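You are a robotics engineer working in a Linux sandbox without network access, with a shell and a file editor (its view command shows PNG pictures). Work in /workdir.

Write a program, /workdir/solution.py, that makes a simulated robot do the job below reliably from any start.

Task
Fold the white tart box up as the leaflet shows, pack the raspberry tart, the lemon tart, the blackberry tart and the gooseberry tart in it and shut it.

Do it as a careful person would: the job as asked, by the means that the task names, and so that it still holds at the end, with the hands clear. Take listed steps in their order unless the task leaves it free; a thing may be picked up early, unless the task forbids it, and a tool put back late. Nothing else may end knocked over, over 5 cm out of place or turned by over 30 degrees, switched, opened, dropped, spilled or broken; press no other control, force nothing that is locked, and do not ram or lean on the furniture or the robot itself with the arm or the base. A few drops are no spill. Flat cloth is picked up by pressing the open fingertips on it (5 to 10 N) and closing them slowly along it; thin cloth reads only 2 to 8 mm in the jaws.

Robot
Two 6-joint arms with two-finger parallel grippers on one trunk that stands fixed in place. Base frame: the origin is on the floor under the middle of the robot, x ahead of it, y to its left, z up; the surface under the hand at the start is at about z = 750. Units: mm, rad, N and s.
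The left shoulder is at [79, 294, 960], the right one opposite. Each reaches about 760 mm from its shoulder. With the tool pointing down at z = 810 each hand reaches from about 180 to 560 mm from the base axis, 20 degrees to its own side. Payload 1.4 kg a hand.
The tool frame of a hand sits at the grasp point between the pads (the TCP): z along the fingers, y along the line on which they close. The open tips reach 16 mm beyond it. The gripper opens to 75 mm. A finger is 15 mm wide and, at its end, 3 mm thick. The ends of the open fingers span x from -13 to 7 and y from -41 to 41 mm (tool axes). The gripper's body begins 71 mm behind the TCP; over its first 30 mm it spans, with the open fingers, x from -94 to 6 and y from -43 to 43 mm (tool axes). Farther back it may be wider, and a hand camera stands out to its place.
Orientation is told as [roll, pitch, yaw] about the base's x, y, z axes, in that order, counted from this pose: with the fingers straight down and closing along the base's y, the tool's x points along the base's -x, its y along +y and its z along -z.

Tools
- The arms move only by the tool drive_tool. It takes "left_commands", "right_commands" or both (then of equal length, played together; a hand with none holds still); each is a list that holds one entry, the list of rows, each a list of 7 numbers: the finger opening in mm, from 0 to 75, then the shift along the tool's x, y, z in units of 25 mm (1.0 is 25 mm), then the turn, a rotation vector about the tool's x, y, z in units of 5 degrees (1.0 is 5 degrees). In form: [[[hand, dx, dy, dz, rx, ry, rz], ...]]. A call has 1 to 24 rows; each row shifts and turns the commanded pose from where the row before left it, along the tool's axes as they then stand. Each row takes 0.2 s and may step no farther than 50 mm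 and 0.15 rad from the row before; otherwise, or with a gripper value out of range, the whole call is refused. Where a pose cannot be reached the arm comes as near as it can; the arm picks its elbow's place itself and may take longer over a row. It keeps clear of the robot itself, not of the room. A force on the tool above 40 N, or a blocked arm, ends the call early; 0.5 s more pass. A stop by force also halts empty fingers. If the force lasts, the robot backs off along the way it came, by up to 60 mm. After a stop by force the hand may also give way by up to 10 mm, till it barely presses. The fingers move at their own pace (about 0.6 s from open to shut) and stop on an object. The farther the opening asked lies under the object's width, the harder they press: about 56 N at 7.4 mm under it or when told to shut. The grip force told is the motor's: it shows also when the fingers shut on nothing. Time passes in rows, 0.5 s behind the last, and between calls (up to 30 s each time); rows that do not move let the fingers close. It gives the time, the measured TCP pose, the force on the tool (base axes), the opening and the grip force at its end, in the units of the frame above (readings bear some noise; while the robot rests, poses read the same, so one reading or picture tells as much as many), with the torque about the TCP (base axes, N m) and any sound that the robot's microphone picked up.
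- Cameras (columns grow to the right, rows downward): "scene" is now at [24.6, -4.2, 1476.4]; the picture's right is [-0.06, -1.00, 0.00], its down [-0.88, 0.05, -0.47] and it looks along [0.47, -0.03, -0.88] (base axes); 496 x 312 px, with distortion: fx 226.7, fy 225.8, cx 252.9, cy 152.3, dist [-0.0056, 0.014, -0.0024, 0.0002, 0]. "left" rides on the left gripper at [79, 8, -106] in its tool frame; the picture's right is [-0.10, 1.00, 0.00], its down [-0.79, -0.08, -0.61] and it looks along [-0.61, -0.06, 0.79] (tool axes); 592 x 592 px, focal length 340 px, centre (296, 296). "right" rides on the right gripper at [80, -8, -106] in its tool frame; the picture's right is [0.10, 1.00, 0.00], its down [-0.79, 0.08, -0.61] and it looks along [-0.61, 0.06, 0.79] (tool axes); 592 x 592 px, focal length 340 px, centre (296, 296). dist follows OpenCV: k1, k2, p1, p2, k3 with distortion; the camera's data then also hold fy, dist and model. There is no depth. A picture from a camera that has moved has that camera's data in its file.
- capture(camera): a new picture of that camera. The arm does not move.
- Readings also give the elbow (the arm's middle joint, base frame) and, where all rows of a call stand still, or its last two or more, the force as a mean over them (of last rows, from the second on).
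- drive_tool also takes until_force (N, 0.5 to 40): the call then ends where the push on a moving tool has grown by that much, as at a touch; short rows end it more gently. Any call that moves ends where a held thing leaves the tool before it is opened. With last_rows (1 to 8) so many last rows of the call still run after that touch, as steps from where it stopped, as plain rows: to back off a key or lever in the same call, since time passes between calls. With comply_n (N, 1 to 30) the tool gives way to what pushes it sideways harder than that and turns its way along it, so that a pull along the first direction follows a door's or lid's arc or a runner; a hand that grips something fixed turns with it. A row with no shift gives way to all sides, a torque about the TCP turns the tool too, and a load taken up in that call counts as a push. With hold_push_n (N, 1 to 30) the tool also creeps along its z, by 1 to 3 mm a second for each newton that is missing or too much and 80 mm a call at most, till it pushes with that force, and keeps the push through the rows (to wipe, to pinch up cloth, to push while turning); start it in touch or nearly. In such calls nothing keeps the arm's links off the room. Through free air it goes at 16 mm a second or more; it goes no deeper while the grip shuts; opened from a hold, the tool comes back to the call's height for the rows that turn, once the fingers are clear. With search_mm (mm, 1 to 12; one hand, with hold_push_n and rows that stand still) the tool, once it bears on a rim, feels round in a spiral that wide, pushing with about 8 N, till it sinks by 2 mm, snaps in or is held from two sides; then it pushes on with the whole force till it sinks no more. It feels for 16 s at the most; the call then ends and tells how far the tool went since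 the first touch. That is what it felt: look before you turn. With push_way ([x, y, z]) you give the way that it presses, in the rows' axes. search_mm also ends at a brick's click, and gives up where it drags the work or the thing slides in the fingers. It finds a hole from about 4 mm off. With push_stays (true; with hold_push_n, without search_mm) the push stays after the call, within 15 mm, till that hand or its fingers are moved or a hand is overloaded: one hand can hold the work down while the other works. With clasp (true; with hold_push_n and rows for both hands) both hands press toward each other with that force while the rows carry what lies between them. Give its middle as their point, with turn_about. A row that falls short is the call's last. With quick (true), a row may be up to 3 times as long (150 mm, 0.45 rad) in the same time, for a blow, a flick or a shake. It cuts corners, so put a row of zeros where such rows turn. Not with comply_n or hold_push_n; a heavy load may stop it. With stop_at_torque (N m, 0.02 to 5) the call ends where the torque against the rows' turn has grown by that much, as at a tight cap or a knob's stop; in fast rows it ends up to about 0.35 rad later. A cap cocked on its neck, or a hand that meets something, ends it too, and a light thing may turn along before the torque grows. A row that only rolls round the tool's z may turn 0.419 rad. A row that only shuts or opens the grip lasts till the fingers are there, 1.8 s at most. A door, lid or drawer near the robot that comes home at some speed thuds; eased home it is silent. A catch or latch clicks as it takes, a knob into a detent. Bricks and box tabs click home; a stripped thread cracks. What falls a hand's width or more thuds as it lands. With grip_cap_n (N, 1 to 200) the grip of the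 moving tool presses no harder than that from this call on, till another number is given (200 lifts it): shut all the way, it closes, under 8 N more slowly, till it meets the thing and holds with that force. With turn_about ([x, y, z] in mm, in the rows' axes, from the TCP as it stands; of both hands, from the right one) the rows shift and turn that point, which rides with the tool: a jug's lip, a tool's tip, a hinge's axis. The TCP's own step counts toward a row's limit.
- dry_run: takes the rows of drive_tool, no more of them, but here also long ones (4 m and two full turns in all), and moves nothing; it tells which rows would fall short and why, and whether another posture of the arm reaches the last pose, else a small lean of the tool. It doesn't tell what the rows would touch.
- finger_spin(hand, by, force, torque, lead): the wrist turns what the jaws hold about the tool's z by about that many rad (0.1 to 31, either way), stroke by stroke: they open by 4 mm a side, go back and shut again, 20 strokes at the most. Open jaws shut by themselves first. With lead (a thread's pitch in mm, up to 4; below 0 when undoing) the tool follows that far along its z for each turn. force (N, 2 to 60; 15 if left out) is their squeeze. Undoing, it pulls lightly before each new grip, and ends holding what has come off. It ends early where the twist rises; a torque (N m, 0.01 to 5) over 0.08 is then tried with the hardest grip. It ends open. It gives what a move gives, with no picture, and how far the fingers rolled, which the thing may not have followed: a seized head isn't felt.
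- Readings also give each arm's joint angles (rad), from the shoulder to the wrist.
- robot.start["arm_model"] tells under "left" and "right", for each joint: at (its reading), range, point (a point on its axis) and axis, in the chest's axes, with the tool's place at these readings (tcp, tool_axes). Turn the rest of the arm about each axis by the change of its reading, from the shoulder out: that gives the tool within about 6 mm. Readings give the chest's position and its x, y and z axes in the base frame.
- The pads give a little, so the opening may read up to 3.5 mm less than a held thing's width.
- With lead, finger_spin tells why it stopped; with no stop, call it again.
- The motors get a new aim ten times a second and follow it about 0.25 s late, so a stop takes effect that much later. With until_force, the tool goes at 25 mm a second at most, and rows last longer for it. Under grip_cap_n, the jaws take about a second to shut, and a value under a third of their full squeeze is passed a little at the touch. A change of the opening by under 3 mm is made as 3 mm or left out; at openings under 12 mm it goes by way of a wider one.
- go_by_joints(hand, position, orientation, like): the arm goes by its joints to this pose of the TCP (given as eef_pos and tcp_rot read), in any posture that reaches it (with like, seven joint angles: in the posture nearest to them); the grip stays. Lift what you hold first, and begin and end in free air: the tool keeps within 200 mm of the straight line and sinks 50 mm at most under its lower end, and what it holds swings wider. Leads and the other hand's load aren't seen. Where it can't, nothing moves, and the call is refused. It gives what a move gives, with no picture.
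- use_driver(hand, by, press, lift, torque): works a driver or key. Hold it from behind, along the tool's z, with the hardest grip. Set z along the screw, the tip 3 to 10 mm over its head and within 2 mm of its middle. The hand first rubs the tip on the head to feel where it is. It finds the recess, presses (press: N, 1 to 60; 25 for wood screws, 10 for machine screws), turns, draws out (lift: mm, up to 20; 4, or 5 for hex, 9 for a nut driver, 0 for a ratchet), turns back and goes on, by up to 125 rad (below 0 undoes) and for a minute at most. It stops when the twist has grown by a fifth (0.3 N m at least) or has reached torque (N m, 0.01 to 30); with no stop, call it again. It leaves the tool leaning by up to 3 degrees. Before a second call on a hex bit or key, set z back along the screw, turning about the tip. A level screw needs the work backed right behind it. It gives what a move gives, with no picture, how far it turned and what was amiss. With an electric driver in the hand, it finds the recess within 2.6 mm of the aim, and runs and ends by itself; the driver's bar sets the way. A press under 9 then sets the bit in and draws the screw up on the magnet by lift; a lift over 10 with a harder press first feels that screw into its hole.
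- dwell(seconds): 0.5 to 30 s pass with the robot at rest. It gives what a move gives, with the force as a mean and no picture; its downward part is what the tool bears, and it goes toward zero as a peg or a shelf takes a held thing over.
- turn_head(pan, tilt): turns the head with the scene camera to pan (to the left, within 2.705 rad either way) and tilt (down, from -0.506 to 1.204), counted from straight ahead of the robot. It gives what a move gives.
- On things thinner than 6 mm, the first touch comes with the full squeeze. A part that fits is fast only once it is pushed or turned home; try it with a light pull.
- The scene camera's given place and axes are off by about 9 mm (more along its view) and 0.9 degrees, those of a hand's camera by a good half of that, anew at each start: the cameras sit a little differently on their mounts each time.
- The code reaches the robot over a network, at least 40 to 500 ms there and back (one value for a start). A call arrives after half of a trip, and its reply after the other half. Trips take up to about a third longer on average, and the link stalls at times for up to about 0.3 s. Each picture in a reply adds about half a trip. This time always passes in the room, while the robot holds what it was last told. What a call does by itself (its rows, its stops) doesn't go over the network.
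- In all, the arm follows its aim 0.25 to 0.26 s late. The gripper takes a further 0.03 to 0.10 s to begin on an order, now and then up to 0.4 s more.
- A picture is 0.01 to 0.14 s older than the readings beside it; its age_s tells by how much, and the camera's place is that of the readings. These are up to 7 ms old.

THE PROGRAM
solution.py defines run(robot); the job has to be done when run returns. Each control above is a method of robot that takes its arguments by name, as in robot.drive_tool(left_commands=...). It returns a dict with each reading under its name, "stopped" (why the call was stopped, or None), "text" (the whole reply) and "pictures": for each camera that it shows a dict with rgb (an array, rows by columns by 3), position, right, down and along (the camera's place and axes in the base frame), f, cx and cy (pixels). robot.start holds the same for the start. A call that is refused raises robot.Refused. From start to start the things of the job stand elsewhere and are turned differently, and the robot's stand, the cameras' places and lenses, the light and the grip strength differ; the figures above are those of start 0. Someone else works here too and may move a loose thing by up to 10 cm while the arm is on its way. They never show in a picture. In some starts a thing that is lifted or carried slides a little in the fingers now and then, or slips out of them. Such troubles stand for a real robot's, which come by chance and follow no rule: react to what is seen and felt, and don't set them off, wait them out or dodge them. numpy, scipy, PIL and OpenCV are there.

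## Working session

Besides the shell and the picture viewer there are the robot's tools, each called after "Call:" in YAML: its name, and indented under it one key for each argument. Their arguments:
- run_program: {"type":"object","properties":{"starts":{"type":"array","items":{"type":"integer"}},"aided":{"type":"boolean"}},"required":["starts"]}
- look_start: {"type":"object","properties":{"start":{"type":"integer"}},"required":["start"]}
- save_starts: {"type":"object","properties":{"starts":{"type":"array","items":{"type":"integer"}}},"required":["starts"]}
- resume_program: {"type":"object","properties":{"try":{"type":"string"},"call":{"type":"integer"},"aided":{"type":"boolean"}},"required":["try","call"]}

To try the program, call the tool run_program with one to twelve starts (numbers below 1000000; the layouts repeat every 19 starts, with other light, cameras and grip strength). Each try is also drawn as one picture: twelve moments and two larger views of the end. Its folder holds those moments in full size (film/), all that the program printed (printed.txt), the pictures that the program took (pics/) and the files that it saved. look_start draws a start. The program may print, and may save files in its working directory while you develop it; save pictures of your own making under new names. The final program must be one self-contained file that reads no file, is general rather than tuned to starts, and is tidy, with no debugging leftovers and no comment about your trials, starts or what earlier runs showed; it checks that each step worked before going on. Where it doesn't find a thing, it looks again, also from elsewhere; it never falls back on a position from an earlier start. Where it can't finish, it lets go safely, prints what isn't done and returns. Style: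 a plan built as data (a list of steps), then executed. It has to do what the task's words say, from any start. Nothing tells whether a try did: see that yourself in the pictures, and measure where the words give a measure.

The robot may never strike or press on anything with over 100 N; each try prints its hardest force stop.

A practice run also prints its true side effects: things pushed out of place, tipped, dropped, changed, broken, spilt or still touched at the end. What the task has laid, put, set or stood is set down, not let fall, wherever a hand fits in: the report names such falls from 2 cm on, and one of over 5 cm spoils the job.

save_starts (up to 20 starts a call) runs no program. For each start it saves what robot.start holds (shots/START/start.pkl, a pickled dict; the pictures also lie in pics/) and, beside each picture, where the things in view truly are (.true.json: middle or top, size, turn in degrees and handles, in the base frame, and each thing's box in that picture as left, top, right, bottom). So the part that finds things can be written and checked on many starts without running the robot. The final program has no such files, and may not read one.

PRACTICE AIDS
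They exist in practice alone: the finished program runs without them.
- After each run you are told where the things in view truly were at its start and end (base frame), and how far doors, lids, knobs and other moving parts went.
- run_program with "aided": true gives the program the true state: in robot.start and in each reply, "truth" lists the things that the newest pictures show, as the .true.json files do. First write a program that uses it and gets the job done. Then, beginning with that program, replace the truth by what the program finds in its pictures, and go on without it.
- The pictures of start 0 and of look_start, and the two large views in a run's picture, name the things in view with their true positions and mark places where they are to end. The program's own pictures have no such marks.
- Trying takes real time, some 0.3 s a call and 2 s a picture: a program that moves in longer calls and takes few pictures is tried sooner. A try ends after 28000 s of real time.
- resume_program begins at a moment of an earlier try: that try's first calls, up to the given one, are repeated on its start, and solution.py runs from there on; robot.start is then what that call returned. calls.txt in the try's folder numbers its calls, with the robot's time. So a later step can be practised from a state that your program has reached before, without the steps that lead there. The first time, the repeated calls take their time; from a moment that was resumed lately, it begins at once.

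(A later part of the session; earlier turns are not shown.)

```bash
cd /workdir && S='s/ (r|M)\[[^ ]*//g; s/ l g[^r]* r / r /' ./lg 70
```

```text
/workdir/runs/038_start14
  sight 0.87 58 tip[-138.0, 7.2, 37.4] vs truth[-9.8, 6.6, -0.4] yaw-0.7 tilt[0.3, -0.1]
#77 r g[-95,0,14] e[0.2,2.9,1.6] w73 F[-3,0,1] G0 B424,-257,752,5 FBe-1 FFe-1 FS80 NS48 
#78 r g[-110,0,14] e[-1.9,2.2,1.1] w31 F[3,0,-2] G0 B425,-257,752,5 FBe-1 FS80 NS48 
#79 r g[-90,0,28] e[-1.1,2.7,2.4] w2 F[-4,1,2] G53 B423,-258,755,5 tilt2 FBe-1 FFe-1 FS80 NS87 
#80 r g[-86,0,30] e[0.1,1.8,2.7] w2 F[-4,0,2] G53 B428,-258,756,5 tilt3 FBe-1 FFe-1 FS80 NS86 
#81 r g[-136,-6,30] e[2.4,0.5,0.6] w2 F[3,0,-1] G53 B381,-265,755,7 tilt2 FBe-1 FFe-1 FS80 NS86 
#82 r g[-68,0,23] e[6.7,0.3,-3.8] w2 F[-1,-1,5] G53 B390,-263,752,9 FBe-1 FFe-1 FS80 NS127 
#83 r g[-68,0,23] e[6.3,0.5,-3.8] w2 F[-1,0,5] G52 B390,-263,752,9 FBe-1 FFe-1 FS80 NS127 
#84 r g[-86,0,32] e[1.7,-1.5,0.9] w60 F[-3,-1,1] G0 B366,-264,752,7 FBe-1 FFe-1 FS80 NS75 
#85 r g[-86,0,70] e[2.5,-2.6,-0.6] w60 F[0,1,-2] G0 B366,-264,752,7 FBe-1 FFe-1 FS80 NS75 
#86 r g[-86,0,110] e[2.0,-0.4,0.8] w60 F[-1,-1,-3] G0 B366,-264,752,7 FBe-1 FFe-1 FS80 NS75 
  sight 0.99 115 tip[-73.7, -1.9, 111.6] vs truth[-7.3, 6.8, 0.8] yaw-0.2 tilt[0.5, -0.8] NS=78/75
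#88 l g[0,176,24] e[-3.3,4.3,-6.5] w0 F[-2,2,2] G41 B366,-264,752,7 FFe-1 FS80 NS75 
#89 l g[0,176,4] e[-0.8,-1.4,-0.4] w0 F[1,3,12] G41 B366,-264,752,7 FFe-1 FS80 NS75 
ear margin 28
#90 r g[96,120,78] e[-2.3,-1.4,-0.4] w50 F[-1,-1,2] G0 B366,-264,752,7 FBe-1 FFe-1 FS80 NS75 
  sight 0.77 86 tip[97.8, 112.4, 78.3] vs truth[-3.1, 1.2, 0.7] yaw-0.4 tilt[0.1, 0.9]
#92 r g[96,120,33] e[-2.3,-0.5,1.2] w50 F[-1,-1,2] G0 B366,-264,752,7 FBe-1 FFe-1 FS80 NS75 
#93 r g[86,120,33] e[2.0,-0.3,0.5] w2 F[6,0,0] G53 B366,-264,752,7 FBe-1 FS91 NS75 
#94 r g[58,75,33] e[0.6,0.2,1.8] w2 F[-5,-2,-1] G53 B366,-264,753,7 FBe-1 FFe114 FS91 FW-2 IW1 NS75 
#95 r g[66,63,33] e[0.9,-0.6,0.8] w2 F[5,3,0] G53 B366,-264,752,7 FBe-1 FFe139 FS92 NS75 
#96 r g[66,63,33] e[1.5,-1.2,1.0] w2 F[1,1,0] G53 B366,-264,752,7 FBe-1 FFe140 FS91 FW-1 NS75 
#97 r g[55,94,73] e[-2.0,-2.4,0.9] w30 F[1,-2,-3] G0 B366,-264,752,7 FBe-1 FFe82 FS80 NS75 
ear margin 35
#98 r g[96,-120,78] e[-2.3,-2.0,1.6] w49 F[0,1,2] G0 B366,-264,752,7 FBe-1 FFe82 FS80 
  sight 0.90 65 tip[92.9, -119.9, 79.9] vs truth[-1.7, 3.4, 0.3] yaw-0.0 tilt[0.1, 0.6]
#100 r g[96,-120,33] e[-3.0,-2.9,0.7] w49 F[0,0,2] G0 B366,-264,752,7 FBe-1 FFe82 FS80 
#101 r g[86,-120,33] e[3.6,-3.2,0.3] w2 F[7,0,0] G53 B367,-264,752,7 FFe82 FS91 
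#102 r g[58,-75,33] e[-1.2,-2.2,0.5] w2 F[2,1,0] G53 B365,-265,753,7 FBe113 FFe82 FS91 FW-1 
#103 r g[66,-63,33] e[-0.5,-1.8,-0.7] w2 F[7,-1,0] G53 B365,-265,752,7 FBe138 FFe82 FS91 NS75 
#104 r g[66,-63,33] e[-0.5,-2.1,-0.4] w2 F[3,1,-2] G53 B364,-265,752,7 FBe139 FFe82 FS91 NS75 
#105 r g[55,-94,73] e[-0.6,-1.8,-0.9] w30 F[1,0,-2] G0 B364,-265,752,7 FBe82 FFe82 FS80 
ear margin 79
#106 r g[-96,-120,78] e[-4.9,-0.2,0.7] w50 F[-1,0,2] G0 B364,-265,752,7 FFe82 NS75 
  sight 0.99 115 tip[-101.1, -118.1, 78.0] vs truth[-4.5, 4.6, -0.8] yaw-1.1 tilt[0.6, -0.5]
#108 r g[-96,-120,33] e[-3.4,-1.6,0.7] w50 F[-1,1,2] G0 B364,-265,752,7 FFe82 NS75 
#109 r g[-86,-120,33] e[-1.1,-0.9,1.3] w2 F[-4,1,4] G54 B364,-265,752,7 FFe82 NS89 
#110 r g[-58,-75,33] e[0.9,0.4,2.2] w2 F[5,2,5] G53 B364,-265,752,7 tilt1 FBe82 FFe82 FS80 FW-2 IW1 NBe113 NS89 
#111 r g[-66,-63,33] e[0.2,0.2,2.7] w2 F[4,6,11] G53 B363,-265,753,7 tilt1 BW1 FBe82 FFe82 FS80 FW-4 IW2 NBe138 NS88 WT1 
#112 r g[-66,-63,33] e[-0.0,0.1,2.6] w2 F[2,5,10] G53 B363,-266,753,7 tilt1 BW1 FBe82 FFe82 FS80 FW-4 IW2 NBe139 NS89 WT1 
#113 r g[-55,-94,73] e[0.0,-1.4,-0.7] w30 F[2,0,-2] G0 B363,-266,752,7 FBe82 FFe82 FW-1 NBe82 NS75 
#114 l g[0,176,44] e[-1.1,-1.5,-0.2] w0 F[0,-1,-3] G41 B363,-266,752,7 FBe82 FFe82 FW-1 NBe82 NS75 
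#115 l g[60,176,24] e[-4.4,4.5,-1.7] w0 F[-4,2,2] G41 B363,-266,752,7 FBe82 FFe82 FW-1 NBe82 NS75 
#116 l g[60,176,4] e[-0.1,1.1,-2.2] w0 F[1,-1,9] G40 B363,-266,752,7 FBe82 FFe82 FW-1 NBe82 NS75 
ear margin 26
#117 r g[-96,120,78] e[-3.4,-0.8,0.8] w49 F[1,-1,2] G0 B363,-266,752,7 FFe82 FS80 FW-1 NBe82 NS75 
  sight 0.97 62 tip[-95.6, 114.7, 79.1] vs truth[-7.0, -0.7, 0.2] yaw-0.5 tilt[-0.1, -0.2]
#119 r g[-96,120,33] e[-2.6,-0.8,1.2] w49 F[1,1,2] G0 B363,-266,752,7 FFe82 FS80 FW-1 NBe82 NS75 
#120 r g[-86,120,33] e[-0.9,0.6,1.7] w2 F[-5,-1,2] G54 B361,-266,752,6 FFe82 FS80 NBe82 NS89 
#121 r g[-58,75,33] e[1.2,-1.3,1.1] w2 F[5,-1,5] G53 B362,-266,751,6 FFe82 FS80 NBe82 NFe113 NS90 
#122 r g[-66,63,33] e[1.1,-3.0,0.9] w2 F[3,0,6] G53 B362,-266,751,6 FFe82 FS80 NBe82 NFe138 NS89 
#123 r g[-66,63,33] e[0.8,-3.0,0.9] w2 F[2,0,4] G52 B362,-266,751,6 FFe82 FS80 NBe82 NFe139 NS89 
#124 r g[-55,94,73] e[2.5,-3.4,-0.3] w30 F[0,1,-3] G0 B362,-266,752,6 FBe82 FFe82 FS80 NBe82 NFe82 NS75 
#125 l g[64,170,64] e[0.1,0.2,0.2] w0 F[0,-1,-3] G41 B362,-266,752,6 FBe82 FFe82 FS80 NBe82 NFe82 NS75 
#126 l g[-63,677,180] e[-1.7,-1.5,0.2] w75 F[-3,-1,-2] G0 B362,-266,752,6 FBe82 FFe82 FS80 NBe82 NFe82 NS75 
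```

```bash
cd /workdir; ls; wc -l src/*.py crease.py sim.py fake.py; cat x
```

```text
core.py
crease.py
crop.py
errfit.py
exp.py
exp_law.py
fake.py
fitall.py
fits.pkl
k2.py
k3.py
k4.py
k5.py
k6.py
k7.py
k8.py
k9.py
kfit.py
last.py
lay.py
lg
lib0.py
lib1.py
mk.sh
mkx.py
mont.py
old_vision.py
pics
runs
s1.py
s2.py
s3.py
s4.py
s5.py
s6.py
s7.py
s8.py
s9.py
shots
sim.py
solution.py
src
start0
t1.py
t2.py
v
vis.py
vt.py
x
  110 src/a_base.py
   79 src/b_abox.py
  243 src/b_vision.py
  105 src/c_arm.py
  145 src/d_rig.py
   94 src/dev.py
  260 crease.py
  144 sim.py
   37 fake.py
 1217 total
#!/bin/bash
# x RUN CALL < body : builds an experiment
cat crease.py > exp.py; echo "def run(robot):
    rig,_=restore(robot); h='right'" >> exp.py; sed 's/^/    /' >> exp.py; python3 mkx.py $1 $2 && python3 fake.py
```

```bash
cd /workdir; cat src/a_base.py src/b_abox.py src/d_rig.py
```

```text
import cv2
import numpy as np
from scipy.linalg import block_diag
from scipy.ndimage import map_coordinates
from scipy.optimize import least_squares
from scipy.spatial.transform import Rotation

HANDS = ("left", "right")
TABLE = 750.0
CARD = 3.0
DOWN = np.diag([-1.0, 1.0, -1.0])
TIP = np.array([1.0, 0.0, 16.0])
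EX, EY, EZ = np.eye(3)


class Trouble(Exception):
    """A step that cannot be finished."""


def turn(vector):
    """The rotation matrix of a rotation vector."""
    x, y, z = vector
    angle = np.sqrt(x * x + y * y + z * z)
    if angle < 1e-9:
        return np.eye(3)
    k = np.array([[0, -z, y], [z, 0, -x], [-y, x, 0]]) / angle
    return np.eye(3) + np.sin(angle) * k + (1 - np.cos(angle)) * k @ k


def about(axis, degrees):
    return turn(np.asarray(axis, float) * np.radians(degrees))


def rotvec(matrix):
    return Rotation.from_matrix(matrix).as_rotvec()


def orthonormal(matrix):
    u, _, vt = np.linalg.svd(matrix)
    return u @ vt


def read_pose(reply, hand):
    rotation = Rotation.from_euler("xyz", reply[hand + "_tcp_rot"]).as_matrix() @ DOWN
    return np.array(reply[hand + "_eef_pos"], float), rotation


class Chain:
    """The kinematics of one arm as its motors read it."""

    JOINTS = [0, 1, 3, 4, 5, 6]
    # The give of each joint in rad per N m: in its motor, which the readings show, and behind it, which they don't.
    GIVE = np.array([1 / 300] * 3 + [1 / 11] * 3)
    HIDDEN_GIVE = np.array([0.0012, 0.0012, 0.0016, 0.0065, 0.0065, 0.0065])
    # How far friction lets each joint trail its command.
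    FRICTION = np.array([0.0005, 0.003, 0.003, 0.008, 0.009, 0.009])

    def __init__(self, start, hand):
        model = start["arm_model"][hand]
        axes, origin = np.array(start["chest axes"]).T, np.array(start["chest position"])
        self.at = np.array(model["at"])[self.JOINTS]
        self.limits = np.array(model["range"])[self.JOINTS]
        self.points = np.array(model["point"])[self.JOINTS] @ axes.T + origin
        self.axes = np.array(model["axis"])[self.JOINTS] @ axes.T
        self.axes /= np.linalg.norm(self.axes, axis=1)[:, None]
        self.tcp = axes @ np.array(model["tcp"]) + origin
        self.tool = orthonormal(axes @ np.array(model["tool_axes"]).T)

    def forward(self, q):
        """TCP position and rotation, and each joint's point and axis."""
        rotation, shift = np.eye(3), np.zeros(3)
        points, axes = np.empty((6, 3)), np.empty((6, 3))
        for i in range(6):
            points[i], axes[i] = rotation @ self.points[i] + shift, rotation @ self.axes[i]
            rotation = rotation @ turn(self.axes[i] * (q[i] - self.at[i]))
            shift = points[i] - rotation @ self.points[i]
        return rotation @ self.tcp + shift, rotation @ self.tool, points, axes

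    def inverse(self, position, rotation, q):
        """The joint angles near q for a TCP pose, or None."""
        q = np.array(q, float)
        for _ in range(25):
            p, r, points, axes = self.forward(q)
            miss = np.r_[(position - p) / 200, rotvec(rotation @ r.T)]
            if np.abs(miss).max() < 2e-4:
                return q
            jac = np.r_[np.cross(axes, p - points).T / 200, axes.T]
            step = np.linalg.solve(jac.T @ jac + 1e-4 * np.eye(6), jac.T @ miss)
            q += step * min(1.0, 0.5 / np.abs(step).max())
            q[2] = max(q[2], 0.3)
        return None

    def room(self, q):
        """How far the joints are from their nearest stop, or from the stretched elbow."""
        return min((q - self.limits[:, 0]).min(), (self.limits[:, 1] - q).min(), q[2] - 0.4)

    def effort(self, q, push):
        """The joints' torques with which the finger tips push with this force."""
        position, rotation, points, axes = self.forward(q)
        return np.cross(axes, position + rotation @ TIP - points) @ push / 1000

    def weight(self, q):
        """The torque of the links' weight on each joint."""
        _, rotation, points, axes = self.forward(q)
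        centres = [(points[1] + points[2]) / 2, (points[2] + points[3]) / 2, points[4], points[5] + rotation[:, 2] * 45]
        torque = np.zeros(6)
        for centre, mass, last in zip(centres, (1.5, 1.0, 0.8, 0.75), (2, 3, 4, 6)):
            arm = centre - points[:last]
            torque[:last] += mass * 9.81e-3 * (arm[:, 0] * axes[:last, 1] - arm[:, 1] * axes[:last, 0])
        return torque
# The box frame has its origin on the table under the middle of the base, X across the box and away
# from the robot, Y toward the double front wall, Z up. All measures are those of the flat blank.
def oblong(x0, x1, y0, y1):
    return [(x0, y0), (x1, y0), (x1, y1), (x0, y1)]


def mirrored(polygon, side):
    return [(side * x, y) for x, y in polygon]


FRONT_EAR = [(89.5, 88), (134, 88), (134, 127), (124, 147.2), (89.5, 147.2)]
BACK_EAR = [(89.5, -88), (134, -88), (134, -124), (124, -144.6), (89.5, -144.6)]
WING = [(81.5, -147), (90, -148.7), (97, -153), (110, -168), (123, -192), (123, -291), (83, -308), (81.5, -308)]
SLOTS = [oblong(x, x + 36, 82.5, 86.7) for x in (-65, 29)]
# Each panel: the panel that it hangs on, a point of its crease, the way out from the crease, its convex pieces.
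PANELS = {
    "base": (None, None, None, [oblong(-86.5, 86.5, -91.7, 91.6)]),
    "front wall": ("base", (0, 91.6), (0, 1), [oblong(-86.5, 86.5, 91.6, 140.5)]),
    "wall top": ("front wall", (0, 140.5), (0, 1), [oblong(-84, 84, 140.5, 147.3)]),
    "inner wall": ("wall top", (0, 147.3), (0, 1), [[(-84, 147.3), (84, 147.3), (81.3, 193.6), (-81.3, 193.6)],
                                                    oblong(-62, -32.5, 193.6, 196.4), oblong(32.5, 62, 193.6, 196.4)]),
    "back wall": ("base", (0, -91.7), (0, -1), [oblong(-86.5, 86.5, -140.8, -91.7)]),
    "lid": ("back wall", (0, -140.8), (0, -1), [oblong(-81.5, 81.5, -314, -140.8)]),
    "flap": ("lid", (0, -314), (0, -1), [[(-76, -314), (76, -314), (66, -355), (-66, -355)]]),
}
for name, side in (("far", 1), ("near", -1)):
    PANELS[f"{name} side"] = ("base", (86.5 * side, 0), (side, 0), [mirrored(oblong(86.5, 135.6, -88, 88), side)])
    PANELS[f"{name} front ear"] = (f"{name} side", (110 * side, 88), (0, 1), [mirrored(FRONT_EAR, side)])
    PANELS[f"{name} back ear"] = (f"{name} side", (110 * side, -88), (0, -1), [mirrored(BACK_EAR, side)])
    PANELS[f"{name} wing"] = ("lid", (81.5 * side, -240), (side, 0), [mirrored(WING, side)])


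def edge_samples(polygon, step=4.0):
    """Points along a convex polygon in the middle of the card, and their normals out of it."""
    corners = np.c_[polygon, np.full(len(polygon), CARD / 2)]
    samples = []
    for a, b in zip(corners, np.roll(corners, -1, 0)):
        length = np.linalg.norm(b - a)
        if length >= 8:
            normal = np.cross(b - a, EZ) / length
            normal *= np.sign(normal @ (a - corners.mean(0)))
            samples += [(a + (b - a) * s / length, normal) for s in np.linspace(2, length - 2, max(2, int(length / step)))]
    return np.array(samples)


SAMPLES = {name: np.concatenate([edge_samples(piece) for piece in panel[3]]) for name, panel in PANELS.items()}


class Shape:
    """The card with its creases at given angles in degrees."""

    def __init__(self, angles):
        self.angles = {name: angles.get(name, 0.0) for name in PANELS}
        self.places = {"base": (np.eye(3), np.zeros(3))}
        for name, (parent, point, out, _) in PANELS.items():
            if parent:
                rotation, shift = self.places[parent]
                fold, hinge = about(np.cross(np.r_[out, 0], EZ), self.angles[name]), np.r_[point, CARD / 2]
                self.places[name] = rotation @ fold, rotation @ (hinge - fold @ hinge) + shift

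    def but(self, changes):
        return Shape({**self.angles, **changes})

    def point(self, name, flat):
        """Where a point of the flat blank has got to."""
        rotation, shift = self.places[name]
        return np.asarray(flat, float) @ rotation.T + shift

    def faces(self):
        """The corners of each piece's two faces."""
        for name, panel in PANELS.items():
            for piece in panel[3]:
                yield [self.point(name, np.c_[piece, np.full(len(piece), z)]) for z in (0.0, CARD)]

    def edges(self):
        """For all edge samples: the point, the way out of the panel and the panel's normal."""
        parts = [(self.point(name, samples[:, 0]), samples[:, 1] @ self.places[name][0].T,
                  np.tile(self.places[name][0][:, 2], (len(samples), 1))) for name, samples in SAMPLES.items()]
        return [np.concatenate(part) for part in zip(*parts)]
def attitude(yaw, lean=0.0, tilt=0.0):
    """A hand's rotation in the box frame, in degrees.

    At yaw 0 the fingers close along Y and the camera is on the -X side. Lean swings the finger tips away
    from the camera's side; tilt swings them toward the tool's +y.
    """
    return about(EZ, yaw) @ about(EY, -lean) @ about(EX, tilt) @ DOWN


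class Pose:
    """The middle of the finger tips, the hand's rotation, its opening and the force that it pushes with."""

    def __init__(self, tip, rotation, width=0.0, push=(0, 0, 0)):
        self.tip, self.rotation, self.width, self.push = np.array(tip, float), rotation, float(width), np.array(push, float)

    def but(self, tip=None, rotation=None, width=None, push=None, shift=(0, 0, 0)):
        return Pose((self.tip if tip is None else np.array(tip, float)) + shift, self.rotation if rotation is None else rotation,
                    self.width if width is None else width, self.push if push is None else push)

    def toward(self, other, share):
        return Pose(self.tip + (other.tip - self.tip) * share, self.rotation @ turn(rotvec(self.rotation.T @ other.rotation) * share),
                    self.width + (other.width - self.width) * share, self.push + (other.push - self.push) * share)


class Rig:
    """Moves the finger tips to true poses in the box frame."""

    def __init__(self, robot):
        self.robot, self.reply = robot, robot.start
        self.arms = {hand: Arm(robot.start, hand) for hand in HANDS}
        self.box = Frame(400, 0, 0)
        self.trim = {hand: np.zeros(3) for hand in HANDS}
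        self.goals = {hand: Pose(EZ, DOWN) for hand in HANDS}
        self.goals = {hand: self.where(hand) for hand in HANDS}

    def set_box(self, box):
        """Takes a new estimate of the box's frame; the hands stay where they are."""
        change = box.rotation.T @ self.box.rotation
        for hand, goal in self.goals.items():
            self.goals[hand] = Pose(box.local(self.box.world(goal.tip)), change @ goal.rotation, goal.width, change @ goal.push)
            self.trim[hand] = change @ self.trim[hand]
        self.box = box

    def joints(self, hand):
        """The joints' angles, less what the hand's push has bent them by."""
        arm = self.arms[hand]
        q = arm.joints(self.reply)
        return q - arm.chain.effort(q, self.box.rotation @ self.goals[hand].push) * Chain.HIDDEN_GIVE

    def where(self, hand):
        """The pose that the hand has got to."""
        arm = self.arms[hand]
        position, rotation = arm.true_pose(self.joints(hand))
        return Pose(self.box.local(position + rotation @ TIP), self.box.rotation.T @ rotation, self.reply[hand + "_width"])

    def force(self, hand):
        return np.array(self.reply[hand + "_contact_force"]) @ self.box.rotation

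    def joints_for(self, hand, pose, q, trim=np.zeros(3)):
        rotation = self.box.rotation @ pose.rotation
        return self.arms[hand].solve(self.box.world(pose.tip + trim) - rotation @ TIP, rotation, q)

    def fill(self, start, poses, speed, spin):
        """The poses with so many more between them that no row is longer than speed (mm) or spin (degrees)."""
        rows = []
        for pose in poses:
            length = max((np.linalg.norm(pose.tip - start.tip) + np.linalg.norm(pose.push - start.push)) / speed,
                         np.degrees(np.linalg.norm(rotvec(start.rotation.T @ pose.rotation))) / spin,
                         np.linalg.norm(pose.push - start.push) / 4)
            count = max(1, int(np.ceil(length - 1e-3)))
            rows += [start.toward(pose, (i + 1) / count) for i in range(count)]
            start = pose
        return rows

    def rows_for(self, hand, poses):
        """The rows of drive_tool for these poses, and the arm's state after each."""
        arm = self.arms[hand]
        (position, rotation), q, lead, rows, angles = arm.command, arm.q, arm.lead, [], []
        for pose in poses:
            before, q = q, self.joints_for(hand, pose, q, self.trim[hand])
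            if q is not None:
                lead = np.clip(lead + 2 * (q - before), -Chain.FRICTION, Chain.FRICTION)
                command = q + lead + arm.chain.effort(q, self.box.rotation @ pose.push) * (Chain.GIVE + Chain.HIDDEN_GIVE)
            if q is None or arm.chain.room(command) < 0.035:
                raise Trouble(f"the {hand} hand cannot reach {np.round(pose.tip)} of the box")
            p, r = arm.chain.forward(command)[:2]
            row = np.r_[np.clip(pose.width, 0, 75), rotation.T @ (p - position) / 25, rotvec(rotation.T @ r) / np.radians(5)]
            rows.append([float(value) for value in row])
            angles.append((q, lead, (p, r)))
            position, rotation = p, r
        return rows, angles

    def move(self, paths, speed=35.0, spin=6.5, rest=0, **options):
        """Takes each hand through its list of poses; says whether no stop came in between."""
        poses = {hand: self.fill(self.goals[hand], path, speed, spin) for hand, path in paths.items()}
        count = max(map(len, poses.values())) + rest
        poses = {hand: path + path[-1:] * (count - len(path)) for hand, path in poses.items()}
        planned = {hand: self.rows_for(hand, path) for hand, path in poses.items()}
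        for first in range(0, count, 24):
            last = min(first + 24, count)
            commands = {hand + "_commands": [rows[first:last]] for hand, (rows, _) in planned.items()}
            self.reply = self.robot.drive_tool(**commands, **options)
            short = [hand for hand in paths if f"{hand} hand out of reach" in self.reply["text"]]
            for hand, (rows, angles) in planned.items():
                arm = self.arms[hand]
                (arm.q, arm.lead, arm.command), self.goals[hand] = angles[last - 1], poses[hand][last - 1]
                if self.reply["stopped"] or hand in short:
                    self.take_over(hand)
            self.after(list(paths))
            if short:
                raise Trouble(f"the {short[0]} arm is in the robot's own way")
            if self.reply["stopped"]:
                return False
        return True

    def take_over(self, hand):
        """Goes on from where the hand is, after a call that was cut short."""
        arm = self.arms[hand]
        arm.q, arm.command = arm.joints(self.reply), read_pose(self.reply, hand)
        arm.lead, self.trim[hand] = np.zeros(6), np.zeros(3)
        self.goals[hand] = self.goals[hand].but(push=np.zeros(3))
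        self.goals[hand] = self.where(hand).but(width=self.goals[hand].width)

    def after(self, hands):
        pass

    def go(self, hand, *path, **options):
        return self.move({hand: list(path)}, **options)

    def settle(self, hand, within=1.0, rounds=3, axes=(1, 1, 1)):
        """Shifts the command until the tips rest at their goal despite the joints' friction."""
        for _ in range(rounds):
            miss = (self.goals[hand].tip - self.where(hand).tip) * axes
            if np.linalg.norm(miss) < within:
                return
            self.trim[hand] = np.clip(self.trim[hand] + 0.7 * miss, -12, 12)
            self.go(hand, self.goals[hand])

    def look(self, camera):
        """A new picture; a hand's camera is put where the calibration has it."""
        view = View(self.robot.capture(camera=camera)["pictures"][camera])
        if camera in HANDS:
            arm = self.arms[camera]
            view.position, view.rotation = arm.camera_on(arm.true_pose(self.joints(camera)))
        return view
```

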